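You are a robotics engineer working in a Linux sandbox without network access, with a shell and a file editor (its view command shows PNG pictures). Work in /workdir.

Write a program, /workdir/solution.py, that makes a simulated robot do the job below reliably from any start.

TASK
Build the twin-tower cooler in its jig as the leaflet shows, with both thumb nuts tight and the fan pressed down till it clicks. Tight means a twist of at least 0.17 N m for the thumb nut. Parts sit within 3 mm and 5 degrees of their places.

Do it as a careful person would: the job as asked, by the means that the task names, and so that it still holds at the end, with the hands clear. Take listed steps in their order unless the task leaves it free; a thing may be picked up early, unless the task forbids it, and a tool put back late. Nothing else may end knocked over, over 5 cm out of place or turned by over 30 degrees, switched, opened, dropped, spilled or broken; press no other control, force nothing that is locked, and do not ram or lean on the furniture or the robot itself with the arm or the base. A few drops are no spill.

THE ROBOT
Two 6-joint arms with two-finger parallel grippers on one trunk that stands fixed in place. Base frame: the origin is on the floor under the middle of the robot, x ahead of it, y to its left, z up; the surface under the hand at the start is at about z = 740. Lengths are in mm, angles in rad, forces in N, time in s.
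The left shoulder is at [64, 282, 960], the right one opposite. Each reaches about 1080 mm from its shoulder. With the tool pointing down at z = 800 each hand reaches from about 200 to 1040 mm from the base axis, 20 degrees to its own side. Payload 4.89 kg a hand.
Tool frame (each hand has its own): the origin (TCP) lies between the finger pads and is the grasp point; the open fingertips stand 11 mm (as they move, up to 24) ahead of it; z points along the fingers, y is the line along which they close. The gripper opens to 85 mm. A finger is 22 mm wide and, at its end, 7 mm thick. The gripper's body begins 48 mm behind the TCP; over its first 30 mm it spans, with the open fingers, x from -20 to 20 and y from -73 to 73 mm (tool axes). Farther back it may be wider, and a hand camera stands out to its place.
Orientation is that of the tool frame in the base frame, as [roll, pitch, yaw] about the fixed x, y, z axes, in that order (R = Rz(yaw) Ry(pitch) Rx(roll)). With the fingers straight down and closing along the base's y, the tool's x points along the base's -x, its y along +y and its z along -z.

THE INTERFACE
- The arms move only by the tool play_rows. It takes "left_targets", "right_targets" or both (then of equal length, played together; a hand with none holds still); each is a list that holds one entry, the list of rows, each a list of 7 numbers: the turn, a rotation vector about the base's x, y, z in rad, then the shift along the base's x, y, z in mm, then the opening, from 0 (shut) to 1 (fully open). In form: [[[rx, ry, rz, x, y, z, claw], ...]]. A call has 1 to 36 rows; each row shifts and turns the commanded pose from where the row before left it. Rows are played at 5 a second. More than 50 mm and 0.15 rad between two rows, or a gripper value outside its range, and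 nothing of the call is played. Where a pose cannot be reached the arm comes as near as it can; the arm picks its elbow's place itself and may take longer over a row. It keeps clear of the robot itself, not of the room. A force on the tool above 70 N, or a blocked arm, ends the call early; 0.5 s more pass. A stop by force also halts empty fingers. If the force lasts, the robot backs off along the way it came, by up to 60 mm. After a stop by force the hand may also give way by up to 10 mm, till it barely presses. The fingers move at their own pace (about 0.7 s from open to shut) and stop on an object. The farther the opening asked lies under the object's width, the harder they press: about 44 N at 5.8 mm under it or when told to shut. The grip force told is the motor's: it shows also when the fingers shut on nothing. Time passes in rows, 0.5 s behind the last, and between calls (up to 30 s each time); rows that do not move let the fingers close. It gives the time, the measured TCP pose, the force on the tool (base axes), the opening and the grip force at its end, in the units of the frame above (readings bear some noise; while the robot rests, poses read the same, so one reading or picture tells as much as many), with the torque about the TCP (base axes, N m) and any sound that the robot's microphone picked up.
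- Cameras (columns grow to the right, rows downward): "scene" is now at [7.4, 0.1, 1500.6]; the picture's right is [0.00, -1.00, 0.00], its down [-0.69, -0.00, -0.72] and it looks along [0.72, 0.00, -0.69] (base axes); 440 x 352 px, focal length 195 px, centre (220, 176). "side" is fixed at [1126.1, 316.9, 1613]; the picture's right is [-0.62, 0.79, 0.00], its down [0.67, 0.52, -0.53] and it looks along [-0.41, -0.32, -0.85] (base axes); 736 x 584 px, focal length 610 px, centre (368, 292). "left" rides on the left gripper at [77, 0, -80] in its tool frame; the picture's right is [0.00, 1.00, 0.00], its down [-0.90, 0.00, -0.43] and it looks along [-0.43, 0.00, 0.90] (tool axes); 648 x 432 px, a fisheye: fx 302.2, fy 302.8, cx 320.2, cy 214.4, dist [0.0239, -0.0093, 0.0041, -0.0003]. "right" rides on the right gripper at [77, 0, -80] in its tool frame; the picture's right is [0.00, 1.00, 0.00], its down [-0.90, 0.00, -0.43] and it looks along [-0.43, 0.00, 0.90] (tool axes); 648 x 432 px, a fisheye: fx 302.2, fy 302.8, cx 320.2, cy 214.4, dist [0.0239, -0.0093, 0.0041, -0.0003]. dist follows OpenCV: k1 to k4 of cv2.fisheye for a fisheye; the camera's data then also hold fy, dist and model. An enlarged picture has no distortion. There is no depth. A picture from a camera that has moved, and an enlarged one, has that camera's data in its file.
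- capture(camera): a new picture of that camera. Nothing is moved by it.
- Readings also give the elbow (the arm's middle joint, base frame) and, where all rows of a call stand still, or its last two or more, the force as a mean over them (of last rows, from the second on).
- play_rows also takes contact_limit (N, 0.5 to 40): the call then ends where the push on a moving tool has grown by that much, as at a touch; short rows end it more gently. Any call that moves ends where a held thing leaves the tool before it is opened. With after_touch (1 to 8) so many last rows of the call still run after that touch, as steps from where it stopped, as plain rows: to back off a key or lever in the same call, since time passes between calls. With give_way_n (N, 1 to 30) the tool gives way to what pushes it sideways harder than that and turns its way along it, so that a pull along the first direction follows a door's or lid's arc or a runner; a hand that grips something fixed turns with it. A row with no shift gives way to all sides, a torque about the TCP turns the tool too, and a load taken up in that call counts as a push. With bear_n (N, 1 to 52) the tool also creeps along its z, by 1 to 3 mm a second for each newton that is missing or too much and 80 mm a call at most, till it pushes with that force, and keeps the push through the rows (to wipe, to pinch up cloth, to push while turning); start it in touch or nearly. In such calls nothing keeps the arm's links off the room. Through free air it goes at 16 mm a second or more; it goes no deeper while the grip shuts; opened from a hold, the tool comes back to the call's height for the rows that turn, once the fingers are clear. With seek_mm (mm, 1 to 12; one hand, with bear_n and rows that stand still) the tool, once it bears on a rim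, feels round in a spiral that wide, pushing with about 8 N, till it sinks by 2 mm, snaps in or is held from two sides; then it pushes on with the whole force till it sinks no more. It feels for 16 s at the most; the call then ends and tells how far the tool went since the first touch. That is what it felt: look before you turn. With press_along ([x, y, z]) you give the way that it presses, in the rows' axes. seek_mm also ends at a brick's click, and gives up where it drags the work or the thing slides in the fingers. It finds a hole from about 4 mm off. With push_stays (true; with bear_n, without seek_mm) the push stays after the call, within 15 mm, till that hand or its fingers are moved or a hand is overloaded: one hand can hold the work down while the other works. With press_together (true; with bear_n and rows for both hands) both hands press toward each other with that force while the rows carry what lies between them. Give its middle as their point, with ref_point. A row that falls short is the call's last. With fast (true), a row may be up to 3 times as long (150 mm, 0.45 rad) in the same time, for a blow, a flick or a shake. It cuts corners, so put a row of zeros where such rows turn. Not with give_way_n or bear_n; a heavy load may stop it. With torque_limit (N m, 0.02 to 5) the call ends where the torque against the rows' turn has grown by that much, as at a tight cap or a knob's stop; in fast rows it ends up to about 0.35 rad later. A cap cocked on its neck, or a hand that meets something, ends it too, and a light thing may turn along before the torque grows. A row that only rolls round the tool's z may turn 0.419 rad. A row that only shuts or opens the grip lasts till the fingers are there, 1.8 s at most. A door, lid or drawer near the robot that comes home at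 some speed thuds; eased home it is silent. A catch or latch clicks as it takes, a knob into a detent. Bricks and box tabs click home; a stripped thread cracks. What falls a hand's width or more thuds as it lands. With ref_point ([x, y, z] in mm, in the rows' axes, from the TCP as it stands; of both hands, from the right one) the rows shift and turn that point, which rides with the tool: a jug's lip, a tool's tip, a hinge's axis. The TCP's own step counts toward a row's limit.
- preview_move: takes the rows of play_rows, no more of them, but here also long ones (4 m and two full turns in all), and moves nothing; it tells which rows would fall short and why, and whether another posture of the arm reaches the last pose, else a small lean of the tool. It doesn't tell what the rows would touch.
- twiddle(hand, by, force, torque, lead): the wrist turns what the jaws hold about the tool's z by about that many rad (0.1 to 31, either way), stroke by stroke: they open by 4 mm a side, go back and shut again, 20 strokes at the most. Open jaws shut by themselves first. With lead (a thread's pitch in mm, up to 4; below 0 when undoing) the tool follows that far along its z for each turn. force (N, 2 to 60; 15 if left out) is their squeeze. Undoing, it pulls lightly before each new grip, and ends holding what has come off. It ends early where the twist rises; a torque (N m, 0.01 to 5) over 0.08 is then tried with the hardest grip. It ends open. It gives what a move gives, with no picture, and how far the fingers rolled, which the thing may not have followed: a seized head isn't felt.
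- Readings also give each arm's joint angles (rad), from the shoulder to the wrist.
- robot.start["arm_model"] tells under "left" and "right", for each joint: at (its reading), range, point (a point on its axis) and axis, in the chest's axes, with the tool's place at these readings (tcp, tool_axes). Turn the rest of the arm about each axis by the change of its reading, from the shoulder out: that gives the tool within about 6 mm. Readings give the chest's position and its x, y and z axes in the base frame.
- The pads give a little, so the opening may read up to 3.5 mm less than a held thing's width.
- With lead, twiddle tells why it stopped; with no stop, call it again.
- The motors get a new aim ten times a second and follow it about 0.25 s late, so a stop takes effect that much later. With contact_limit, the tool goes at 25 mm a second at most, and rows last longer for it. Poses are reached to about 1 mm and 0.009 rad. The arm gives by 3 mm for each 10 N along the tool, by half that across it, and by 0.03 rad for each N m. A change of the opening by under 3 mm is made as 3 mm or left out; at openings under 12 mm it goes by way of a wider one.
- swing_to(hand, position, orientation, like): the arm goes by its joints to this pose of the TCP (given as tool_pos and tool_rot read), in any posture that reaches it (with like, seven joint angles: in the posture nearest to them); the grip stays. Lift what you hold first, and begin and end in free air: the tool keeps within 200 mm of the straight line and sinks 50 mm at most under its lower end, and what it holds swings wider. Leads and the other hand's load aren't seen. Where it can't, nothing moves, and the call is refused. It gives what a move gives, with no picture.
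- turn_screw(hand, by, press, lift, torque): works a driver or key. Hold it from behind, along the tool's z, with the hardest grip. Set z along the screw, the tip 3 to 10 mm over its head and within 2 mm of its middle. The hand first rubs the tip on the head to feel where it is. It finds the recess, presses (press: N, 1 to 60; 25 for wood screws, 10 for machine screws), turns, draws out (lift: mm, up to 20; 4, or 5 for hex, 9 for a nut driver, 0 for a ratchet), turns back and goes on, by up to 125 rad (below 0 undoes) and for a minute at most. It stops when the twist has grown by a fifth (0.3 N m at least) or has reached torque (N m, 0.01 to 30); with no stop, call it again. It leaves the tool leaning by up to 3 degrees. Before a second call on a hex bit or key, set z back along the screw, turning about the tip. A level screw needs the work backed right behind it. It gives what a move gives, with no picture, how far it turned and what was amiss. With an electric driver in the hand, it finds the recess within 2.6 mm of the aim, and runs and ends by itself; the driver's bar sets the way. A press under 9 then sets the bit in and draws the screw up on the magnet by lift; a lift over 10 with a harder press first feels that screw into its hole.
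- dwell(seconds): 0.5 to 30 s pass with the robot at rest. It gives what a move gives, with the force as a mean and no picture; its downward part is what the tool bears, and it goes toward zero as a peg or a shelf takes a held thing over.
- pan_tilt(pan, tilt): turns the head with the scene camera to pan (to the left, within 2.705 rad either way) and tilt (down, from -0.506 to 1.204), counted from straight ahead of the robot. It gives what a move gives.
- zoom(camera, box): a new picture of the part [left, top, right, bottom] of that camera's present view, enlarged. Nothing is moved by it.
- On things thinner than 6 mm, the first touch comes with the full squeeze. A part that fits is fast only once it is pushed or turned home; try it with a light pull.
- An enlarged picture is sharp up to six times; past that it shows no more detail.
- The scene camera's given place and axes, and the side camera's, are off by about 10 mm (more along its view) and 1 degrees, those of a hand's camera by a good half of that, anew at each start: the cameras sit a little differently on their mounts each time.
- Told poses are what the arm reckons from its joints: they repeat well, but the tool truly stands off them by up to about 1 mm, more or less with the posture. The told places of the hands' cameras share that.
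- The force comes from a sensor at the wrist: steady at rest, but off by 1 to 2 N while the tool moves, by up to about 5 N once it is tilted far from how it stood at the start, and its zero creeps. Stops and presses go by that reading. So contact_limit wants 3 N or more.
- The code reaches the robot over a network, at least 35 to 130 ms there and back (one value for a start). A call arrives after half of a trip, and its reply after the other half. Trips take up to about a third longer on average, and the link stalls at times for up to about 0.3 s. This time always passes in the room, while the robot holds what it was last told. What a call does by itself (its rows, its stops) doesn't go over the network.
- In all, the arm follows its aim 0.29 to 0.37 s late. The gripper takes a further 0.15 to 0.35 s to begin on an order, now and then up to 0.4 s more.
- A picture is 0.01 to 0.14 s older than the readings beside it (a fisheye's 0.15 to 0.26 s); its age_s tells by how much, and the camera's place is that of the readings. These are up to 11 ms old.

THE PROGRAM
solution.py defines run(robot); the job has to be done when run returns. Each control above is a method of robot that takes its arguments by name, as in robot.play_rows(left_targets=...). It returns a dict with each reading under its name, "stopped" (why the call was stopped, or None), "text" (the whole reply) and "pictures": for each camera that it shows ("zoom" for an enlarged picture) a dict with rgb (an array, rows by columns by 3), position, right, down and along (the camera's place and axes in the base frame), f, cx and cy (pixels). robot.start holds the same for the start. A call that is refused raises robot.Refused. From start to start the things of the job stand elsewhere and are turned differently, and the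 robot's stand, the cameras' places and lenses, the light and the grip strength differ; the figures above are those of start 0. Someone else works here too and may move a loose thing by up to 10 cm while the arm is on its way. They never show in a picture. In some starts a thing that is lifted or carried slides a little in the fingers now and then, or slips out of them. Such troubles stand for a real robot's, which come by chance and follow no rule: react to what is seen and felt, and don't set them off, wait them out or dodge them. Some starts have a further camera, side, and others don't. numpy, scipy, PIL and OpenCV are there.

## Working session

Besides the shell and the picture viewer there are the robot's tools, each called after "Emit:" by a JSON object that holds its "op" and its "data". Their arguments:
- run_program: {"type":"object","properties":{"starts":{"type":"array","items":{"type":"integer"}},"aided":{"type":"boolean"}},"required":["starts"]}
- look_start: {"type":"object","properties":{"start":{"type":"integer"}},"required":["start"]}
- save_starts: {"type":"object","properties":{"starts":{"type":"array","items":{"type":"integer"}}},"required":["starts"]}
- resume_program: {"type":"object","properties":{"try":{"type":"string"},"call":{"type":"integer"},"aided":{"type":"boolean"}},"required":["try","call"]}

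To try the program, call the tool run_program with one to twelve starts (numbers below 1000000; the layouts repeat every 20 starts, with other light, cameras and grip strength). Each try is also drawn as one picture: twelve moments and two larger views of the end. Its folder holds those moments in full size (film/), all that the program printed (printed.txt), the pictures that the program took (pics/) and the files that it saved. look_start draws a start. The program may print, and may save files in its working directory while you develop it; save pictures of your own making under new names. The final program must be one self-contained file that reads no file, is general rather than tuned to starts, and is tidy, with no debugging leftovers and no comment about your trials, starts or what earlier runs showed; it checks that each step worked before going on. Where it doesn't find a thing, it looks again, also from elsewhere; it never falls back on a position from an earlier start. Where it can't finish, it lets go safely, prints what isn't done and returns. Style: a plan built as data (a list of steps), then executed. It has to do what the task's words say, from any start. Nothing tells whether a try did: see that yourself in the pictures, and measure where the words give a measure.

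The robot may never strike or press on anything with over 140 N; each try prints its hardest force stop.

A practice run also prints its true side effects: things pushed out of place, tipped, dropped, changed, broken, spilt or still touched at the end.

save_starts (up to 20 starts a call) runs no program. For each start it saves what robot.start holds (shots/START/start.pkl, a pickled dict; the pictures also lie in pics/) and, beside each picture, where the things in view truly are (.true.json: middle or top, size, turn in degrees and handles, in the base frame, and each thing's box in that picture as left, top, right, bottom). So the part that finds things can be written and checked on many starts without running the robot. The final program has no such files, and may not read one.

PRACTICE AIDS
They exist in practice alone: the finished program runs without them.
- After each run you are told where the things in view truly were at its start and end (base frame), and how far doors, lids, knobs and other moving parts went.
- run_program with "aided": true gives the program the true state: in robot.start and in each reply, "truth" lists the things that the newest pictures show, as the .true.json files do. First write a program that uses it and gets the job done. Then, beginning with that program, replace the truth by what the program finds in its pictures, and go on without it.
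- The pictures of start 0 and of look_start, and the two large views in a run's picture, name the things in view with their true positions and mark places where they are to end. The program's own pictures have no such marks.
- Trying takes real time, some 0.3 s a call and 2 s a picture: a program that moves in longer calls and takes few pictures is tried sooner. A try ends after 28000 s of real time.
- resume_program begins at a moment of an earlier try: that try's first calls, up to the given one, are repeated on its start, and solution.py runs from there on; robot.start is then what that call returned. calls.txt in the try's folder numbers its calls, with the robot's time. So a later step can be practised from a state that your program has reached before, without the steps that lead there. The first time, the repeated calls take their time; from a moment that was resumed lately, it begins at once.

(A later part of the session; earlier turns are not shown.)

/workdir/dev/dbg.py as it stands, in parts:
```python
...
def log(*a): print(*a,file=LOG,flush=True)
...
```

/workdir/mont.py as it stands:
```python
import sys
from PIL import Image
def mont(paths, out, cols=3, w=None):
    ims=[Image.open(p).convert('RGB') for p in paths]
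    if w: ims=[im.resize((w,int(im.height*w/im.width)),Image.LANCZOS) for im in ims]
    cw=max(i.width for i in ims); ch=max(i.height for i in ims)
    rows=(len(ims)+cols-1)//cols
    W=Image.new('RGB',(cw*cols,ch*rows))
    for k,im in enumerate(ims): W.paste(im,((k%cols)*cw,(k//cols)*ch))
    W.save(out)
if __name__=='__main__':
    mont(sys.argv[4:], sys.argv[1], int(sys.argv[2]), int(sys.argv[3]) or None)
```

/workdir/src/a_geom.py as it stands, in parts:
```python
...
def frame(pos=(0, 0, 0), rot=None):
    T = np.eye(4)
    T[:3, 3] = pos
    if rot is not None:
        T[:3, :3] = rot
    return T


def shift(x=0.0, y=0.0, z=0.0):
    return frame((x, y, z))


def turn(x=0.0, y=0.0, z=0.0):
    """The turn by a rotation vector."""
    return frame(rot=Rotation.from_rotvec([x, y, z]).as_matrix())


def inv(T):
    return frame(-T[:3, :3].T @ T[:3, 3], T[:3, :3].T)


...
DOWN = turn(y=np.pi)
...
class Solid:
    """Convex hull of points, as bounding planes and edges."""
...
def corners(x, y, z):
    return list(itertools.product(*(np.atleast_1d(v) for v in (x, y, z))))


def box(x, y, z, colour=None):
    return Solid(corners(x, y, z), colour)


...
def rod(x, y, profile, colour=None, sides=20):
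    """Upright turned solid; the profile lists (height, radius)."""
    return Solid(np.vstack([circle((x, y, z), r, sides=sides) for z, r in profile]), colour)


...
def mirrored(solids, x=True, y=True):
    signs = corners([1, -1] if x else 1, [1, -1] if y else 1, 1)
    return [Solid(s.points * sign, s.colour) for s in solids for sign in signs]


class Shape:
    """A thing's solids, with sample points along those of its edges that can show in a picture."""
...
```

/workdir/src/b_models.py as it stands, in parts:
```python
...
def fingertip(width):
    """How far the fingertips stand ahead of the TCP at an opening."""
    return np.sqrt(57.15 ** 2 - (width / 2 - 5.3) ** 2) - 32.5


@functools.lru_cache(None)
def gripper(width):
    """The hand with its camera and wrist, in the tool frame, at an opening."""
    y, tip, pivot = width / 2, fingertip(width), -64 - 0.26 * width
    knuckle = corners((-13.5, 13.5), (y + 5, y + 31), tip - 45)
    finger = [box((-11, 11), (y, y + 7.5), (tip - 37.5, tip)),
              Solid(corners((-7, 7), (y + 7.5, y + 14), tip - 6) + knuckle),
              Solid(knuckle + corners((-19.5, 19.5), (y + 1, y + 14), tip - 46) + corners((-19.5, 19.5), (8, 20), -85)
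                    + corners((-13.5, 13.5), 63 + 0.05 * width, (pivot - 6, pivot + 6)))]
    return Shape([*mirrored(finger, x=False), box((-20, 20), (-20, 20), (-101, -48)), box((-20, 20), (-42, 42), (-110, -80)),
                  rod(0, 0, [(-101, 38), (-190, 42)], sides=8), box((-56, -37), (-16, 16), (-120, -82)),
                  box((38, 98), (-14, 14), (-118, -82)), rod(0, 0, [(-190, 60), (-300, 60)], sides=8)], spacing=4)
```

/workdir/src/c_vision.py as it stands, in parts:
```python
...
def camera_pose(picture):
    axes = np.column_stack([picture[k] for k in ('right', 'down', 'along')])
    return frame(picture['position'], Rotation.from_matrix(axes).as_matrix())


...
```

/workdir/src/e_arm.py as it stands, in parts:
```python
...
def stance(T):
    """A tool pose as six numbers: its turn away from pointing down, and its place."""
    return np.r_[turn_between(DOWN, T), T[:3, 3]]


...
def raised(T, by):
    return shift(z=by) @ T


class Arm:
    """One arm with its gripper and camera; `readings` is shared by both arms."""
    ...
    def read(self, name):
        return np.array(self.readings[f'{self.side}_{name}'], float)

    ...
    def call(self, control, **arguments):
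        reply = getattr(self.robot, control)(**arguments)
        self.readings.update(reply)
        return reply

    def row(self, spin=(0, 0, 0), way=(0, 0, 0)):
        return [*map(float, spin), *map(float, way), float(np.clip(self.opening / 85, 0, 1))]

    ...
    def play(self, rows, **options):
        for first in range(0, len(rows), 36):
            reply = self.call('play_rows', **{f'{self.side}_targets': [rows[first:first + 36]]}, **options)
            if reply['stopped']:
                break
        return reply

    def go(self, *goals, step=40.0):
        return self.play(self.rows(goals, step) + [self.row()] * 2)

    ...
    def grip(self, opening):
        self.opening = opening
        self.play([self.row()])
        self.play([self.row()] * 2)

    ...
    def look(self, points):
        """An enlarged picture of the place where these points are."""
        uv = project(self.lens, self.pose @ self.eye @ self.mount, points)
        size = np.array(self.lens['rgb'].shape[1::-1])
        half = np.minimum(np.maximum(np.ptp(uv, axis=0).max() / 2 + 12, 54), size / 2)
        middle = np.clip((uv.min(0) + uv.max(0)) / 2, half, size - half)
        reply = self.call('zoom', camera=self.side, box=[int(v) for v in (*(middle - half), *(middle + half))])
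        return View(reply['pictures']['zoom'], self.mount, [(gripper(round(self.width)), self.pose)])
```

```bash
cd /workdir; ls runs/009_start19; cat runs/009_start19/log.txt | cut -c1-260; python3 mont.py m.png 5 390 runs/009_start19/v*.jpg
```

```text
calls.txt
film
film.png
log.txt
pics
printed.txt
solution.py
state.pkl
v001_cal.jpg
v002_cal.jpg
v003_pick_grooved_base.jpg
v004_hover_grooved_base.jpg
v005_verify_grooved_base.jpg
v006_pick_heat_pipe.jpg
v007_hover_heat_pipe.jpg
v008_verify_heat_pipe.jpg
v009_pick_heat_pipe.jpg
v010_hover_heat_pipe.jpg
v011_verify_heat_pipe.jpg
v012_pick_clamp_block.jpg
v013_hover_clamp_block.jpg
v014_verify_clamp_block.jpg
v015_pick_thumb_nut.jpg
v016_hover_thumb_nut.jpg
[{'name': 'grooved base', 'centre': [558.0, 263.0, 754.0], 'size': [36.0, 88.0, 29.0], 'yaw': 27.0, 'tilt': 0, 'foot_top_z': [740.0, 769.0]}, {'name': 'clamp block', 'centre': [473.0, 210.0, 750.0], 'size': [36.0, 88.0, 20.0], 'yaw': 163.0, 'tilt': 0, 'foot_to
  [2.1] left play_rows n=7 {} -> [ 430.2  499.7 1080. ] [-0.09 -0.    0.09] F[ 0.4  0.  -0.3] M[ 0.01  0.04 -0.02] w85.3 g0.1 (1.0s)  {"left joints allow a turn about the tool's z of": [2.443, -3.491]}
  [4.5] right play_rows n=10 {} -> [ 659.   118.  1039.1] [ 0.09 15.13  0.01] F[ 0.  -0.4  0.3] M[ 0.    0.01 -0.01] w85.3 g0.0 (1.1s)  {'right hand out of reach, approached as far as the arm can': 'row 8 (row 8: joint 3 at its end (1 is at the shoulder); shor
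  [7.6] right play_rows n=11 {} -> [670.9 126.5 930.9] [-3.31  5.19 68.95] F[ 0.4 -0.1 -0.6] M[0.   0.08 0.01] w85.3 g0.1 (1.5s)  {"right joints allow a turn about the tool's z of": [3.665, -2.443]}
  [10.6] right play_rows n=11 {} -> [612.9 149.3 907.7] [  0.07 -11.57  -0.2 ] F[ 0.9  0.1 -0.6] M[-0.01  0.13 -0.02] w85.3 g0.0 (1.4s)  {"right joints allow a turn about the tool's z of": [2.269, -3.665]}
  [13.6] right play_rows n=11 {} -> [668.3 171.7 930.3] [  3.4    4.9  -68.68] F[-0.4  0.1  0.1] M[-0.03 -0.04 -0.02] w85.3 g0.1 (1.5s)  {"right joints allow a turn about the tool's z of": [1.222, -4.712]}
cal right [678.83 150.5  737.44] [  0.51   0.34 -90.2 ] 0.0 mount [-0.16 -2.17  1.16] [-0.19  0.08  0.18] offset/eye [  0.08  -1.08   0.09  75.58  -0.03 -76.76]
  [18.7] right play_rows n=20 {} -> [ 430.42 -449.92 1078.81] [-0.21  0.29  0.03] F[-0.1  0.1 -0.6] M[-0.02  0.01  0.  ] w85.3 g0.0 (2.3s)  {"right joints allow a turn about the tool's z of": [3.491, -2.618]}
  [22.0] left play_rows n=13 {} -> [ 673.9  150.  1035.6] [ 0.05 17.19 -0.1 ] F[0.7 0.8 0.1] M[-0.12  0.09  0.05] w85.3 g0.0 (1.6s)  {"left joints allow a turn about the tool's z of": [3.142, -2.793]}
  [25.0] left play_rows n=11 {} -> [671.4 129.5 926.8] [-3.18  5.05 68.55] F[ 0.1 -0.1  0. ] M[ 0.01 -0.01  0.01] w85.3 g0.0 (1.3s)  {"left joints allow a turn about the tool's z of": [4.363, -1.571]}
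  [28.0] left play_rows n=11 {} -> [614.8 149.6 904.8] [ -0.06 -11.63   0.31] F[-0.6 -0.6 -0.6] M[ 0.07 -0.11  0.  ] w85.3 g0.0 (1.3s)  {"left joints allow a turn about the tool's z of": [3.316, -2.793]}
  [31.0] left play_rows n=11 {} -> [670.5 170.3 926. ] [  3.37   5.3  -68.83] F[-0.3  0.2 -0.3] M[-0.04 -0.07  0.01] w85.3 g0.1 (1.4s)  {"left joints allow a turn about the tool's z of": [1.92, -4.014]}
cal left [678.89 150.67 740.88] [  0.19   0.8  -90.01] 0.0 mount [ 0.33  0.3  -2.4 ] [ 0.09 -0.09  0.3 ] offset/eye [  0.39  -0.11  -0.61  76.94   0.06 -79.62]
  [35.6] left play_rows n=18 {} -> [558.41 262.31 834.81] [ 0.12 -0.09 26.91] F[-0.5  0.1  0.2] M[-0.02 -0.09  0.02] w82.5 g0.1 (2.2s)  {"left joints allow a turn about the tool's z of": [3.491, -2.443]}
pick grooved base [0. 0. 0.] [0. 0. 0.] 0.0
  [39.2] left play_rows n=14 {'contact_limit': 8.0} -> [558.31 262.81 770.21] [ 0.12 -0.09 26.91] F[-0.5 -0.2 -0.1] M[ 0.01 -0.09  0.02] w82.5 g0.1 (1.7s)  {"left joints allow a turn about the tool's z of": [3.491, -2.443]}
  [41.2] left play_rows n=1 {} -> [558.11 262.91 770.31] [ 0.23 -0.06 26.91] F[-1.   0.2  0.1] M[-0.1  -0.13  0.  ] w71.5 g41.7 (1.6s)  {"left joints allow a turn about the tool's z of": [3.491, -2.443]}
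  [42.3] left play_rows n=2 {} -> [558.11 262.91 770.31] [ 0.23 -0.06 26.91] F[-0.8  0.4  0.5] M[-0.2 -0.1  0. ] w71.5 g41.9 (0.9s)  {"left joints allow a turn about the tool's z of": [3.491, -2.443]}
  [46.6] left play_rows n=18 {} -> [678.91 150.21 794.71] [ 0.52 -0.38 90.1 ] F[-0.1 -0.2 -2.7] M[ 0.02 -0.03  0.01] w71.5 g41.4 (3.4s)  {"left joints allow a turn about the tool's z of": [4.712, -1.222]}
hover grooved base in hand moved [0. 0. 0.] [0. 0. 0.] 0.0 jig moved [0. 0. 0.] [0. 0. 0.] 0.0
  [48.3] left play_rows n=4 {} -> [679.01 150.31 795.61] [ 0.97 -0.02 90.1 ] F[-0.3  0.1 -2.9] M[-0.03 -0.07  0.02] w71.5 g41.3 (1.0s)  {"left joints allow a turn about the tool's z of": [4.712, -1.222]}
  lateral [-0.15  0.07 16.03] [-0.   -0.22 -0.12]
  [50.4] left play_rows n=7 {'contact_limit': 8.0} -> [679.21 151.01 779.91] [ 0.7  -0.38 89.99] F[-1.3  3.4  1.5] M[ 0.07 -0.23  0.14] w71.5 g41.6 (1.5s)  {"left joints allow a turn about the tool's z of": [4.712, -1.222]}
  placed grooved base off goal [0.05 0.77 0.33] None
  [52.2] left play_rows n=1 {} -> [679.21 151.01 780.01] [ 0.79 -0.47 89.99] F[-0.2 -0.2  0.2] M[ 0.03 -0.04  0.01] w82.7 g0.1 (1.0s)  {"left joints allow a turn about the tool's z of": [4.712, -1.222]}
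  [53.3] left play_rows n=2 {} -> [679.21 151.01 779.91] [ 0.79 -0.47 89.99] F[-0.4 -0.3  0.1] M[ 0.05 -0.07  0.02] w82.7 g0.1 (0.6s)  {"left joints allow a turn about the tool's z of": [4.712, -1.222]}
  [54.8] left play_rows n=4 {} -> [678.71 150.51 847.71] [ 0.79 -0.47 89.99] F[ 0.   0.2 -0.5] M[-0.02 -0.01 -0.02] w82.7 g0.0 (0.8s)  {"left joints allow a turn about the tool's z of": [4.712, -1.222]}
  verify [0. 0. 0.] [0. 0. 0.] 0.0 0.0
  [59.5] left play_rows n=19 {} -> [663.31 460.01 908.31] [ -0.     0.17 -13.1 ] F[-0.4  0.5 -0.2] M[-0.07 -0.06  0.02] w18.3 g0.1 (2.1s)  {"left joints allow a turn about the tool's z of": [2.443, -3.491]}
pick heat pipe [0. 0. 0.] [0. 0. 0.] 0.0
  [62.9] left play_rows n=13 {'contact_limit': 8.0} -> [663.81 459.91 843.91] [ -0.     0.17 -13.27] F[-0.7  0.1  0. ] M[-0.01 -0.11  0.01] w18.3 g0.1 (1.6s)  {"left joints allow a turn about the tool's z of": [2.443, -3.491]}
  [64.4] left play_rows n=1 {} -> [663.71 459.81 844.01] [ -0.07   0.18 -12.81] F[-0.7 -0.7  0.4] M[-0.03 -0.07  0.01] w8.0 g42.4 (1.2s)  {"left joints allow a turn about the tool's z of": [2.443, -3.491]}
  [65.5] left play_rows n=2 {} -> [663.71 459.81 844.11] [ -0.07   0.18 -12.81] F[-0.6 -0.6  0.3] M[-0.03 -0.07  0.01] w8.0 g42.7 (1.1s)  {"left joints allow a turn about the tool's z of": [2.443, -3.491]}
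  [68.1] left play_rows n=9 {'contact_limit': 8.0} -> [663.51 459.91 888.71] [  0.05   0.17 -12.81] F[-0.4 -0.5 -0.6] M[ 0.09 -0.09 -0.02] w8.0 g42.6 (2.4s)  {"left joints allow a turn about the tool's z of": [2.443, -3.491]}
  [71.8] left play_rows n=15 {} -> [690.31 195.71 898.91] [ 0.49  0.4  -0.21] F[-0.3 -0.1 -0.6] M[ 0.04 -0.07  0.02] w8.0 g42.6 (3.2s)  {"left joints allow a turn about the tool's z of": [3.142, -2.793]}
hover heat pipe in hand moved [0. 0. 0.] [0. 0. 0.] 0.0 jig moved [0. 0. 0.] [0. 0. 0.] 0.0
  [73.5] left play_rows n=4 {} -> [691.31 195.21 898.31] [ 0.49  0.4  -0.21] F[-0.3 -0.2 -0.1] M[ 0.03 -0.05  0.  ] w8.0 g42.8 (1.4s)  {"left joints allow a turn about the tool's z of": [3.142, -2.793]}
  lateral [ 0.66 -0.24 46.88] [ 0.13 -0.01  0.2 ]
  [77.7] left play_rows n=17 {'contact_limit': 8.0} -> [691.91 195.61 852.31] [0.72 0.4  0.2 ] F[-1.4  2.8  6.5] M[-0.26  0.04 -0.03] w8.0 g42.9 (3.8s)  {"left joints allow a turn about the tool's z of": [3.142, -2.793]}
  placed heat pipe off goal [1.26 0.16 0.88] None
  [79.4] left play_rows n=1 {} -> [691.91 195.51 852.31] [0.61 0.4  0.32] F[-0.3  0.  -0.3] M[-0.01 -0.06  0.03] w17.6 g0.1 (1.6s)  {"left joints allow a turn about the tool's z of": [3.142, -2.793]}
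  [80.5] left play_rows n=2 {} -> [691.91 195.51 852.31] [0.61 0.4  0.32] F[ 0.   0.2 -0.1] M[-0.03 -0.02  0.03] w17.6 g0.0 (0.6s)  {"left joints allow a turn about the tool's z of": [3.142, -2.793]}
  [82.0] left play_rows n=4 {} -> [691.11 194.61 918.51] [1.01 0.29 0.26] F[-0.2  0.  -0.2] M[-0.01 -0.05 -0.01] w17.6 g0.1 (0.8s)  {"left joints allow a turn about the tool's z of": [3.142, -2.793]}
  verify [0. 0. 0.] [0. 0. 0.] 0.0 0.0
  [85.1] left play_rows n=11 {} -> [727.21 444.51 908.41] [ -0.08   0.12 -12.7 ] F[ 0.1 -0.1  0.2] M[0.02 0.   0.02] w17.6 g0.1 (1.5s)  {"left joints allow a turn about the tool's z of": [2.443, -3.491]}
pick heat pipe [0. 0. 0.] [0. 0. 0.] 0.0
  [88.5] left play_rows n=13 {'contact_limit': 8.0} -> [727.31 445.41 844.01] [ -0.08   0.12 -13.21] F[-0.7 -0.3  0.1] M[ 0.05 -0.11  0.02] w17.6 g0.2 (1.8s)  {"left joints allow a turn about the tool's z of": [2.443, -3.491]}
  [89.9] left play_rows n=1 {} -> [727.21 445.31 844.01] [ -0.08   0.12 -13.21] F[-0.6 -0.5  0.6] M[ 0.   -0.08  0.02] w8.0 g42.5 (1.0s)  {"left joints allow a turn about the tool's z of": [2.443, -3.491]}
  [91.0] left play_rows n=2 {} -> [727.21 445.31 844.01] [ -0.08   0.12 -13.21] F[-0.6 -0.5  0.6] M[-0.01 -0.08  0.02] w8.0 g42.8 (1.0s)  {"left joints allow a turn about the tool's z of": [2.443, -3.491]}
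  [93.5] left play_rows n=9 {'contact_limit': 8.0} -> [727.61 445.21 888.91] [  0.04   0.11 -13.21] F[-0.4 -0.4 -0.6] M[ 0.06 -0.08  0.  ] w8.0 g43.1 (2.3s)  {"left joints allow a turn about the tool's z of": [2.443, -3.491]}
  [97.2] left play_rows n=15 {} -> [668.81 195.21 897.81] [ 0.61  0.4  -0.21] F[-0.3  0.2 -0.6] M[-0.01 -0.07  0.02] w8.0 g43.1 (3.2s)  {"left joints allow a turn about the tool's z of": [3.142, -2.793]}
hover heat pipe in hand moved [0. 0. 0.] [0. 0. 0.] 0.0 jig moved [0. 0. 0.] [0. 0. 0.] 0.0
  [99.0] left play_rows n=4 {} -> [668.71 195.21 899.11] [ 0.61  0.4  -0.21] F[-0.6  0.2 -0.1] M[ 0.   -0.09  0.  ] w8.0 g42.9 (1.3s)  {"left joints allow a turn about the tool's z of": [3.142, -2.793]}
  lateral [ 0.06 -0.25 47.53] [ 0.02 -0.01  0.2 ]
  [103.1] left play_rows n=17 {'contact_limit': 8.0} -> [669.21 195.61 852.11] [0.38 0.4  0.2 ] F[-1.   2.   4.9] M[-0.19 -0.01 -0.02] w8.0 g42.5 (3.6s)  {"left joints allow a turn about the tool's z of": [3.142, -2.793]}
  placed heat pipe off goal [0.56 0.15 0.53] None
  [104.8] left play_rows n=1 {} -> [669.21 195.71 852.11] [0.32 0.4  0.2 ] F[-0.3  0.5  0.5] M[-0.07 -0.04  0.02] w17.6 g0.0 (1.6s)  {"left joints allow a turn about the tool's z of": [3.142, -2.793]}
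  [105.9] left play_rows n=2 {} -> [669.21 195.61 852.11] [0.32 0.4  0.2 ] F[-0.3  0.5  0.6] M[-0.07 -0.03  0.02] w17.6 g0.0 (0.7s)  {"left joints allow a turn about the tool's z of": [3.142, -2.793]}
  [107.4] left play_rows n=4 {} -> [668.31 195.21 919.81] [0.72 0.29 0.2 ] F[-0.3 -0.1 -0.3] M[ 0.   -0.05 -0.02] w17.6 g0.1 (1.1s)  {"left joints allow a turn about the tool's z of": [3.142, -2.793]}
  verify [0. 0. 0.] [0. 0. 0.] 0.0 0.0
  [110.6] left play_rows n=11 {} -> [472.91 210.11 841.61] [ -0.11  -0.1  -17.11] F[-0.8  0.4  0. ] M[-0.04 -0.13  0.01] w17.6 g0.2 (1.4s)  {"left joints allow a turn about the tool's z of": [2.793, -3.142]}
pick clamp block [0. 0. 0.] [0. 0. 0.] 0.0
  [114.2] left play_rows n=14 {'contact_limit': 8.0} -> [473.01 209.91 776.71] [ -0.11  -0.1  -17.11] F[-0.4  0.2  0.5] M[-0.04 -0.06  0.02] w17.6 g0.0 (1.7s)  {"left joints allow a turn about the tool's z of": [2.793, -3.142]}
  [115.5] left play_rows n=1 {} -> [472.91 209.91 776.71] [ -0.11  -0.1  -16.59] F[-0.3 -0.6  0.3] M[ 0.06 -0.04  0.02] w8.0 g43.5 (0.9s)  {"left joints allow a turn about the tool's z of": [2.793, -3.142]}
  [116.6] left play_rows n=2 {} -> [472.91 209.91 776.71] [ -0.11  -0.1  -16.59] F[-0.4 -0.4  0.5] M[ 0.04 -0.08  0.02] w8.0 g43.5 (0.9s)  {"left joints allow a turn about the tool's z of": [2.793, -3.142]}
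  [121.9] left play_rows n=23 {} -> [679.01 150.11 823.71] [ 0.93  0.11 89.42] F[-0.6  0.3 -0.2] M[-0.03 -0.1   0.01] w8.0 g42.9 (4.3s)  {"left joints allow a turn about the tool's z of": [4.712, -1.222]}
hover clamp block in hand moved [0. 0. 0.] [0. 0. 0.] 0.0 jig moved [0. 0. 0.] [0. 0. 0.] 0.0
  [123.8] left play_rows n=4 {} -> [679.21 149.91 824.71] [ 0.52 -0.38 90.27] F[-1.1  0.1 -0.5] M[-0.01 -0.17  0.01] w8.0 g43.6 (1.2s)  {"left joints allow a turn about the tool's z of": [4.712, -1.222]}
  lateral [-0.06 -0.14 28.2 ] [ 0.05  0.3  -0.28]
  [126.7] left play_rows n=11 {'contact_limit': 8.0} -> [679.11 150.41 796.41] [ 0.75  0.03 89.82] F[-1.3  0.1  3.2] M[ 0.01 -0.14  0.04] w8.0 g43.7 (2.9s)  {"left joints allow a turn about the tool's z of": [4.712, -1.222]}
  placed clamp block off goal [-0.16  0.36 -0.1 ] None
  [128.0] left play_rows n=1 {} -> [679.11 150.21 795.41] [ 0.75  0.03 89.82] F[-0.3  0.   0.5] M[-0.01 -0.04  0.02] w17.6 g0.0 (1.1s)  {"left joints allow a turn about the tool's z of": [4.712, -1.222]}
  [129.1] left play_rows n=2 {} -> [679.11 150.21 795.51] [ 0.75  0.03 89.82] F[-0.6 -0.5  0.6] M[ 0.07 -0.08  0.03] w17.6 g0.0 (0.6s)  {"left joints allow a turn about the tool's z of": [4.712, -1.222]}
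  [130.6] left play_rows n=4 {} -> [679.31 150.31 865.01] [ 0.75  0.03 89.82] F[-0.7 -0.1  0. ] M[ 0.02 -0.11 -0.03] w17.6 g0.0 (0.8s)  {"left joints allow a turn about the tool's z of": [4.712, -1.222]}
  verify [0. 0. 0.] [0. 0. 0.] 0.0 0.0
  [135.4] left play_rows n=19 {} -> [656.61 292.61 843.21] [ 0.32 -0.11  0.21] F[-0.8 -0.1  0.3] M[ 0.   -0.12  0.03] w33.6 g0.1 (2.5s)  {"left joints allow a turn about the tool's z of": [2.967, -2.967]}
pick thumb nut [0. 0. 0.] [0. 0. 0.] 0.0
  [139.1] left play_rows n=14 {'contact_limit': 8.0} -> [655.91 293.31 778.41] [-0.21 -0.11  0.21] F[-0.6 -0.3  1. ] M[ 0.04 -0.09  0.02] w33.6 g0.1 (1.9s)  {"left joints allow a turn about the tool's z of": [2.967, -2.967]}
  [141.0] left play_rows n=1 {} -> [655.91 293.31 778.41] [-0.21 -0.11  0.21] F[-0.9 -0.4  0.7] M[ 0.05 -0.11  0.03] w23.7 g41.6 (1.7s)  {"left joints allow a turn about the tool's z of": [2.967, -2.967]}
  [142.1] left play_rows n=2 {} -> [655.91 293.31 778.41] [-0.21 -0.11  0.21] F[-0.9 -0.2  0.6] M[ 0.03 -0.13  0.03] w23.7 g42.0 (1.0s)  {"left joints allow a turn about the tool's z of": [2.967, -2.967]}
  [147.0] left play_rows n=21 {} -> [712.41 150.61 825.71] [ 0.85 -0.02 95.6 ] F[-0.3 -0.5  0. ] M[ 0.08 -0.07  0.02] w23.7 g42.3 (5.0s)  {"left joints allow a turn about the tool's z of": [4.887, -1.047]}
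hover thumb nut in hand moved [0. 0. 0.] [0. 0. 0.] 0.0 jig moved [0. 0. 0.] [0. 0. 0.] 0.0
  [149.0] left play_rows n=4 {} -> [712.51 149.61 826.41] [ 0.51 -0.49 96.12] F[-0.7 -0.1 -0.2] M[-0.01 -0.11  0.  ] w23.7 g42.5 (1.4s)  {"left joints allow a turn about the tool's z of": [4.887, -1.047]}
  lateral [ 0.16 -0.31 18.48] [-0.    0.34 -0.13]
  [150.9] left play_rows n=7 {'contact_limit': 8.0} -> [712.31 150.61 814.51] [ 0.5  -0.31 96.  ] F[-2.2  1.2  0.5] M[ 0.05 -0.19  0.  ] w23.7 g42.7 (2.4s) stopped in row 7 (left hand): the force on the tool changed by as much as was asked; the commanded pose 
  placed thumb nut off goal [-0.04  0.69  6.58] stopped in row 7 (left hand): the force on the tool changed by as much as was asked; the commanded pose now lies on the row's line, as far along as the tool got
```

View /workdir/m.png

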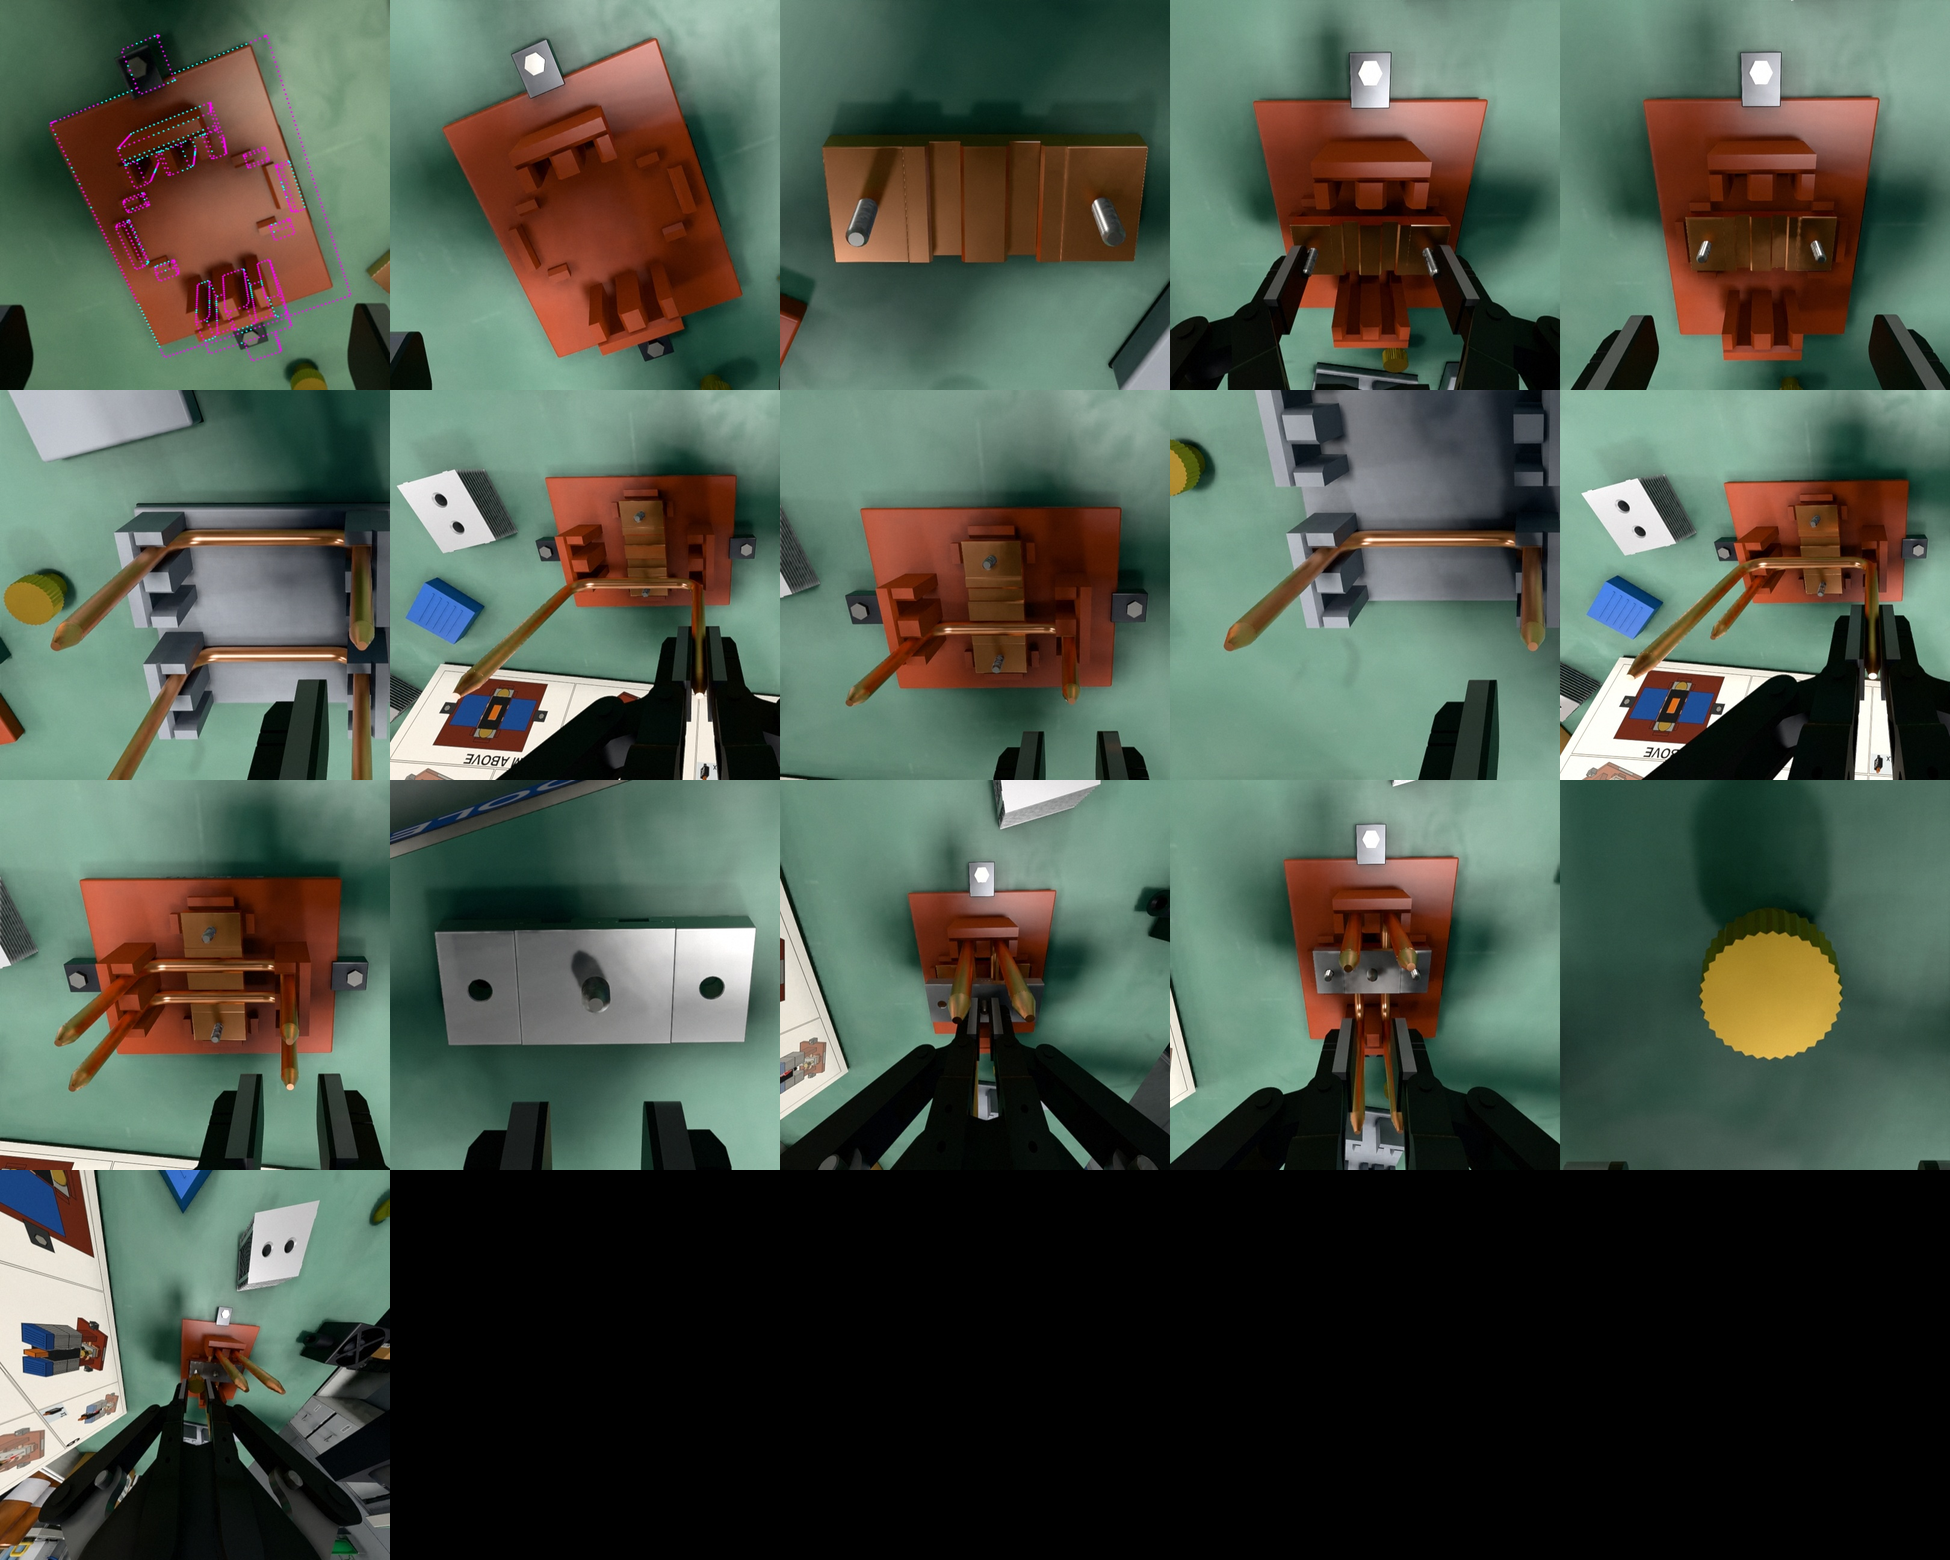

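```bash
cd /workdir; python3 - <<'EOF'
s=open('src/b_models.py').read()
old=s[s.index('@functools.lru_cache(None)'):]
new='''@functools.lru_cache(None)
def jaws(width):
    """The fingers and the palm at an opening, in the tool frame."""
    y, tip, pivot = width / 2, fingertip(width), -64 - 0.26 * width
    knuckle = corners((-13.5, 13.5), (y + 5, y + 31), tip - 45)
    finger = [box((-11, 11), (y, y + 7.5), (tip - 37.5, tip)),
              Solid(corners((-7, 7), (y + 7.5, y + 14), tip - 6) + knuckle),
              Solid(knuckle + corners((-19.5, 19.5), (y + 1, y + 14), tip - 46) + corners((-19.5, 19.5), (8, 20), -85)
                    + corners((-13.5, 13.5), 63 + 0.05 * width, (pivot - 6, pivot + 6)))]
    return Shape([*mirrored(finger, x=False), box((-20, 20), (-20, 20), (-101, -48))], spacing=4)


WRIST = Shape([box((-20, 20), (-42, 42), (-110, -80)), box((-56, -37), (-16, 16), (-120, -82)), box((38, 98), (-14, 14), (-118, -82)),
               rod(0, 0, [(-101, 38), (-190, 42)], sides=8), rod(0, 0, [(-190, 60), (-300, 60)], sides=8)], spacing=6)


'''
open('src/b_models.py','w').write(s.replace(old,new))
s=open('src/e_arm.py').read().replace('gripper(round','jaws(round'); open('src/e_arm.py','w').write(s)
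EOF
cat > dev/run2.py <<'EOF'
def run(robot):
    lens = pickle.load(open('/workdir/shots/19/start.pkl', 'rb'))['pictures']
    robot.start = dict(robot.start); robot.start['pictures'] = lens
    R = dict(robot.start); L = Arm(robot, R, 'left'); L.opening = 15.6
    L.eye = inv(frame(pickle.load(open('/workdir/shots/19/start.pkl', 'rb'))['left_tool_pos'], DOWN[:3,:3])) @ camera_pose(lens['left'])
    def nut():
        r = robot.zoom(camera='left', box=[220, 280, 420, 432])
        log([t for t in r['truth'] if 'nut' in t['name']])
    nut()
    L.grip(32)
    L.go(L.pose @ turn(z=-0.3))
    for k in range(3):
        r = L.call('twiddle', hand='left', by=0.8, lead=1.0, torque=0.2)
        log(r['text'].replace('\n', ' | ')[:1500])
        nut()
        y = stance(L.pose)[2]
        L.opening = L.width
        L.go(L.pose @ turn(z=y - np.radians(113)))
EOF
cat src/a_geom.py src/b_models.py src/c_vision.py src/e_arm.py dev/dbg.py dev/exp1.py dev/run2.py > solution.py; tail -5 runs/009_start19/calls.txt
```

```text
77 142.1 s play_rows
78 147.0 s play_rows
79 147.3 s zoom
80 149.0 s play_rows
81 150.9 s play_rows
```

Emit:
{"op": "resume_program", "data": {"try": "009_start19", "call": 81, "aided": true}}

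```text
start 19: the program ran to its end; ended at 182 s after 13 calls; force stops 0; side effects: none; picture: runs/010_start19/film.png
truly, at the start (base frame, mm): grooved base middle [558.0, 263.0, 754.0], turned 27.0 degrees; clamp block middle [473.0, 210.0, 750.0], turned 163.0 degrees; u-shaped heat pipe middle [653.0, 415.0, 801.0], turned -103.0 degrees; u-shaped heat pipe middle [717.0, 400.0, 801.0], turned -103.0 degrees; fin pack middle [644.0, -3.0, 755.0], turned 102.0 degrees; fin pack middle [605.0, -168.0, 755.0], turned -48.0 degrees; fin pack middle [479.0, -146.0, 755.0], turned -82.0 degrees; fin pack middle [865.0, -195.0, 755.0], turned 131.0 degrees; tower cover middle [748.0, -71.0, 747.0], turned 46.0 degrees; tower cover middle [617.0, -298.0, 747.0], turned -6.0 degrees; thumb nut middle [656.0, 293.0, 751.0], turned 39.0 degrees; thumb nut middle [526.0, -55.0, 751.0], turned -25.0 degrees; tower fan middle [485.0, 86.0, 759.0], turned 175.0 degrees; fan rest middle [560.0, 365.0, 753.0], turned -90.0 degrees; pipe holder middle [696.0, 405.0, 760.0], turned -103.0 degrees
truly, at the end (base frame, mm): grooved base middle [680.0, 150.0, 764.0], turned 89.0 degrees; clamp block middle [680.0, 149.0, 770.0], turned -91.0 degrees; u-shaped heat pipe middle [691.0, 150.0, 809.0], turned -90.0 degrees; u-shaped heat pipe middle [669.0, 150.0, 809.0], turned -90.0 degrees; fin pack middle [644.0, -3.0, 755.0], turned 102.0 degrees; fin pack middle [605.0, -168.0, 755.0], turned -48.0 degrees; fin pack middle [479.0, -146.0, 755.0], turned -82.0 degrees; fin pack middle [865.0, -195.0, 755.0], turned 131.0 degrees; tower cover middle [748.0, -71.0, 747.0], turned 46.0 degrees; tower cover middle [617.0, -298.0, 747.0], turned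 -6.0 degrees; thumb nut middle [713.0, 150.0, 787.0], turned -3.0 degrees; thumb nut middle [526.0, -55.0, 751.0], turned -25.0 degrees; tower fan middle [485.0, 86.0, 759.0], turned 175.0 degrees; cooler leaflet middle [946.0, 84.0, 873.0], turned -99.0 degrees; pipe holder middle [696.0, 405.0, 760.0], turned -103.0 degrees; fan rest middle [560.0, 365.0, 753.0], turned -90.0 degrees
```

```bash
cd /workdir; cat runs/010_start19/log.txt | cut -c1-1600
```

```text
[{'name': 'thumb nut', 'centre': [713.0, 149.0, 787.0], 'size': [24.0, 24.0, 22.0], 'yaw': 134.0, 'tilt': 0, 'foot_top_z': [776.0, 798.0]}, {'name': 'thumb nut', 'centre': [526.0, -55.0, 751.0], 'size': [24.0, 24.0, 22.0], 'yaw': -25.0, 'tilt': 0, 'foot_top_z': [740.0, 762.0]}]
  [152.2] left play_rows n=1 {} -> [712.6 150.1 813.8] [ 0.89  0.12 95.95] F[-0.8 -0.1  0.9] M[ 0.02 -0.11  0.  ] w32.3 g0.1 (1.1s)  {"left joints allow a turn about the tool's z of": [4.887, -1.047]}
  [153.3] left play_rows n=2 {} -> [712.6 150.1 813.8] [ 0.89  0.12 95.95] F[-0.7 -0.2  0.9] M[ 0.01 -0.11  0.  ] w32.3 g0.1 (0.6s)  {"left joints allow a turn about the tool's z of": [4.887, -1.047]}
  [155.0] left play_rows n=5 {} -> [712.7 150.  813.7] [  1.11  -0.04 113.31] F[-0.4 -0.2  0.4] M[ 0.03 -0.06 -0.01] w32.3 g0.1 (1.0s)  {"left joints allow a turn about the tool's z of": [5.236, -0.873]}
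  [161.5] left twiddle n=0 {'hand': 'left', 'by': 0.8, 'lead': 1.0, 'torque': 0.2} -> [712.7 150.  813.7] [ 1.02  0.17 67.42] F[-0.6 -0.1  0.5] M[ 0.02 -0.1   0.01] w35.6 g0.1 (7.8s)  {'fingers rolled': 0.803, 'strokes': 1}
time_s: 161.5 | left_tool_pos: [712.7, 150.0, 813.7] | left_tool_rot: [3.126, 0.007, -1.965] | left_contact_force: [-0.6, -0.1, 0.5] | left_mean force: [-0.48, -0.04, 0.52] | left_ft_torque: [0.02, -0.1, 0.01] | left_gripper_width: 35.6 | left_grasp_force: 0.1 | left_joint angles: [0.204, 0.709, 0.0, 1.473, 2.168, 1.581, 1.382] | left_elbow: [330.1, 356.9, 1283.0] | right_tool_pos: [431.2, -451.2, 1079.2] | right_tool_rot: [-3.138, -0.005, 3.141] | right_contact_force: [-0.8, 0.0, -0.8] | right_mean force: [-0.7, 0.04, -0.74] | right_ft_torque: [-0.01, -0.1, 0.0] | right_gripper_width: 85.3 | right_grasp_force: 0.1 | right_joint angles: [-0.449, -0.339, 0.0, 2.011, 1.669, 1.576, -0.447] | right_elbow: [-64.1, -352.9, 1361.0] | chest position: [0.1, -0.0, 960.0] | chest axes: [[1.0, 0.0, 0.0], [0.0, 1.0, 0.0], [0.0, 0.0, 1.0]] | head pan, tilt: [0.091, 0.866] | fingers rolled: 0.803 | strokes: 1
[{'name': 'thumb nut', 'centre': [713.0, 149.0, 787.0], 'size': [24.0, 24.0, 22.0], 'yaw': 88.0, 'tilt': 0, 'foot_top_z': [776.0, 798.0]}, {'name': 'thumb nut', 'centre': [526.0, -55.0, 751.0], 'size': [24.0, 24.0, 22.0], 'yaw': -25.0, 'tilt': 0, 'foot_top_z': [740.0, 762.0]}]
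  [163.9] left play_rows n=8 {} -> [712.7 150.1 813.8] [  1.11  -0.04 112.91] F[-0.6 -0.2  0.6] M[ 0.03 -0.1   0.01] w35.6 g0.0 (1.3s)  {"left joints allow a turn about the tool's z of": [5.236, -0.873]}
  [170.7] left twiddle n=0 {'hand': 'left', 'by': 0.8, 'lead': 1.0, 'torque': 0.2} -> [712.2 149.8 813.7] [ 0.97  0.14 67.3 ] F[-0.3 -0.3  0.3] M[ 0.03 -0.05  0.  ] w35.6 g0.1 (8.3s)  {'fingers rolled': 0.803, 'strokes': 1}
time_s: 170.7 | left_tool_pos: [712.2, 149.8, 813.7] | left_tool_rot: [3.127, 0.007, -1.967] | left_contact_force: [-0.3, -0.3, 0.3] | left_mean force: [-0.2, -0.27, 0.42] | left_ft_torque: [0.03, -0.05, 0.0] | left_gripper_width: 35.6 | left_grasp_force: 0.1 | left_joint angles: [0.206, 0.709, 0.0, 1.477, 2.171, 1.581, 1.379] | left_elbow: [329.0, 357.0, 1283.1] | right_tool_pos: [431.2, -451.2, 1079.2] | right_tool_rot: [-3.138, -0.005, 3.141] | right_contact_force: [-0.8, -0.1, -0.5] | right_mean force: [-0.67, 0.0, -0.72] | right_ft_torque: [0.0, -0.1, -0.01] | right_gripper_width: 85.3 | right_grasp_force: 0.1 | right_joint angles: [-0.449, -0.339, 0.0, 2.011, 1.669, 1.576, -0.447] | right_elbow: [-64.1, -352.9, 1361.0] | chest position: [0.1, -0.0, 960.0] | chest axes: [[1.0, 0.0, 0.0], [0.0, 1.0, 0.0], [0.0, 0.0, 1.0]] | head pan, tilt: [0.091, 0.866] | fingers rolled: 0.803 | strokes: 1
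[{'name': 'thumb nut', 'centre': [713.0, 150.0, 787.0], 'size': [24.0, 24.0, 22.0], 'yaw': 43.0, 'tilt': 0, 'foot_top_z': [776.0, 798.0]}, {'name': 'thumb nut', 'centre': [526.0, -55.0, 751.0], 'size': [24.0, 24.0, 22.0], 'yaw': -25.0, 'tilt': 0, 'foot_top_z': [740.0, 762.0]}]
  [173.1] left play_rows n=8 {} -> [712.2 149.7 813.4] [  1.24  -0.21 112.73] F[-0.4 -0.1  0.2] M[ 0.02 -0.06  0.  ] w35.6 g0.0 (1.3s)  {"left joints allow a turn about the tool's z of": [5.236, -0.873]}
  [179.9] left twiddle n=0 {'hand': 'left', 'by': 0.8, 'lead': 1.0, 'torque': 0.2} -> [712.5 149.8 813.3] [ 1.02  0.39 67.01] F[-0.5 -0.6  0.2] M[ 0.09 -0.08 -0.01] w35.1 g0.1 (7.5s)  {'fingers rolled': 0.803, 'strokes': 1}
time_s: 179.9 | left_tool_pos: [712.5, 149.8, 813.3] | left_tool_rot: [3.124, 0.004, -1.972] | left_contact_force: [-0.5, -0.6, 0.2] | left_mean force: [-0.53, -0.23, 0.23] | left_ft_torque: [0.09, -0.08, -0.01] | left_gripper_width: 35.1 | left_grasp_force: 0.1 | left_joint angles: [0.204, 0.71, 0.0, 1.473, 2.166, 1.578, 1.374] | left_elbow: [330.0, 357.1, 1282.1] | right_tool_pos: [431.2, -451.2, 1079.2] | right_tool_rot: [-3.138, -0.005, 3.141] | right_contact_force: [-0.9, -0.2, -0.7] | right_mean force: [-0.71, 0.01, -0.8] | right_ft_torque: [0.02, -0.12, -0.01] | right_gripper_width: 85.3 | right_grasp_force: 0.0 | right_joint angles: [-0.449, -0.339, 0.0, 2.011, 1.669, 1.576, -0.447] | right_elbow: [-64.1, -352.9, 1361.0] | chest position: [0.1, -0.0, 960.0] | chest axes: [[1.0, 0.0, 0.0], [0.0, 1.0, 0.0], [0.0, 0.0, 1.0]] | head pan, tilt: [0.091, 0.866] | fingers rolled: 0.803 | strokes: 1
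[{'name': 'thumb nut', 'centre': [713.0, 150.0, 787.0], 'size': [24.0, 24.0, 22.0], 'yaw': -3.0, 'tilt': 0, 'foot_top_z': [776.0, 798.0]}, {'name': 'thumb nut', 'centre': [526.0, -55.0, 751.0], 'size': [24.0, 24.0, 22.0], 'yaw': -25.0, 'tilt': 0, 'foot_top_z': [740.0, 762.0]}]
  [182.2] left play_rows n=8 {} -> [712.5 150.  813.4] [  1.15  -0.23 112.79] F[-0.5  0.   0.2] M[ 0.01 -0.09  0.01] w35.1 g0.0 (1.2s)  {"left joints allow a turn about the tool's z of": [5.236, -0.873]}
```

```bash
cd /workdir; cat > dev/run2.py <<'EOF'
def run(robot):
    lens = pickle.load(open('/workdir/shots/19/start.pkl', 'rb'))['pictures']
    robot.start = dict(robot.start); robot.start['pictures'] = lens
    R = dict(robot.start); L = Arm(robot, R, 'left'); L.opening = 15.6
    def nut():
        r = robot.zoom(camera='left', box=[220, 280, 420, 432])
        log([(t['centre'], t['yaw']) for t in r['truth'] if 'nut' in t['name'] or 'clamp' in t['name']])
    L.grip(33)
    home = shift(712.9, 149.8, 813.6) @ turn(z=np.radians(114)) @ DOWN
    L.go(raised(home, 5) @ turn(x=0.03), home)
    for k in range(14):
        rows = []
        for j in range(4):
            L.opening = 17; rows += [L.row()] + [L.row((0, 0, -0.415))] * 2 + [L.row()]
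            L.opening = 33; rows += [L.row()] + [L.row((0, 0, 0.415))] * 2 + [L.row()]
        r = L.play(rows, torque_limit=0.1)
        nut()
        if r['stopped']: break
    r = L.call('dwell', seconds=1)
EOF
cat src/a_geom.py src/b_models.py src/c_vision.py src/e_arm.py dev/dbg.py dev/exp1.py dev/run2.py > solution.py
```

```text
(no output)
```

Emit:
{"op": "resume_program", "data": {"try": "009_start19", "call": 81, "aided": true}}

```text
start 19: the program ran to its end; ended at 329 s after 32 calls; force stops 0; side effects: none; picture: runs/011_start19/film.png
truly, at the start (base frame, mm): grooved base middle [558.0, 263.0, 754.0], turned 27.0 degrees; clamp block middle [473.0, 210.0, 750.0], turned 163.0 degrees; u-shaped heat pipe middle [653.0, 415.0, 801.0], turned -103.0 degrees; u-shaped heat pipe middle [717.0, 400.0, 801.0], turned -103.0 degrees; fin pack middle [644.0, -3.0, 755.0], turned 102.0 degrees; fin pack middle [605.0, -168.0, 755.0], turned -48.0 degrees; fin pack middle [479.0, -146.0, 755.0], turned -82.0 degrees; fin pack middle [865.0, -195.0, 755.0], turned 131.0 degrees; tower cover middle [748.0, -71.0, 747.0], turned 46.0 degrees; tower cover middle [617.0, -298.0, 747.0], turned -6.0 degrees; thumb nut middle [656.0, 293.0, 751.0], turned 39.0 degrees; thumb nut middle [526.0, -55.0, 751.0], turned -25.0 degrees; tower fan middle [485.0, 86.0, 759.0], turned 175.0 degrees; fan rest middle [560.0, 365.0, 753.0], turned -90.0 degrees; pipe holder middle [696.0, 405.0, 760.0], turned -103.0 degrees
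truly, at the end (base frame, mm): grooved base middle [681.0, 150.0, 764.0], turned 90.0 degrees; clamp block middle [681.0, 150.0, 770.0], turned -90.0 degrees; u-shaped heat pipe middle [690.0, 150.0, 809.0], turned -90.0 degrees; u-shaped heat pipe middle [668.0, 150.0, 809.0], turned -90.0 degrees; fin pack middle [644.0, -3.0, 755.0], turned 102.0 degrees; fin pack middle [605.0, -168.0, 755.0], turned -48.0 degrees; fin pack middle [479.0, -146.0, 755.0], turned -82.0 degrees; fin pack middle [865.0, -195.0, 755.0], turned 131.0 degrees; tower cover middle [748.0, -71.0, 747.0], turned 46.0 degrees; tower cover middle [617.0, -298.0, 747.0], turned -6.0 degrees; thumb nut middle [714.0, 150.0, 781.0], turned 127.0 degrees; thumb nut middle [526.0, -55.0, 751.0], turned -25.0 degrees; tower fan middle [485.0, 86.0, 759.0], turned 175.0 degrees; cooler leaflet middle [946.0, 84.0, 873.0], turned -99.0 degrees; pipe holder middle [696.0, 405.0, 760.0], turned -103.0 degrees; fan rest middle [560.0, 365.0, 753.0], turned -90.0 degrees
```

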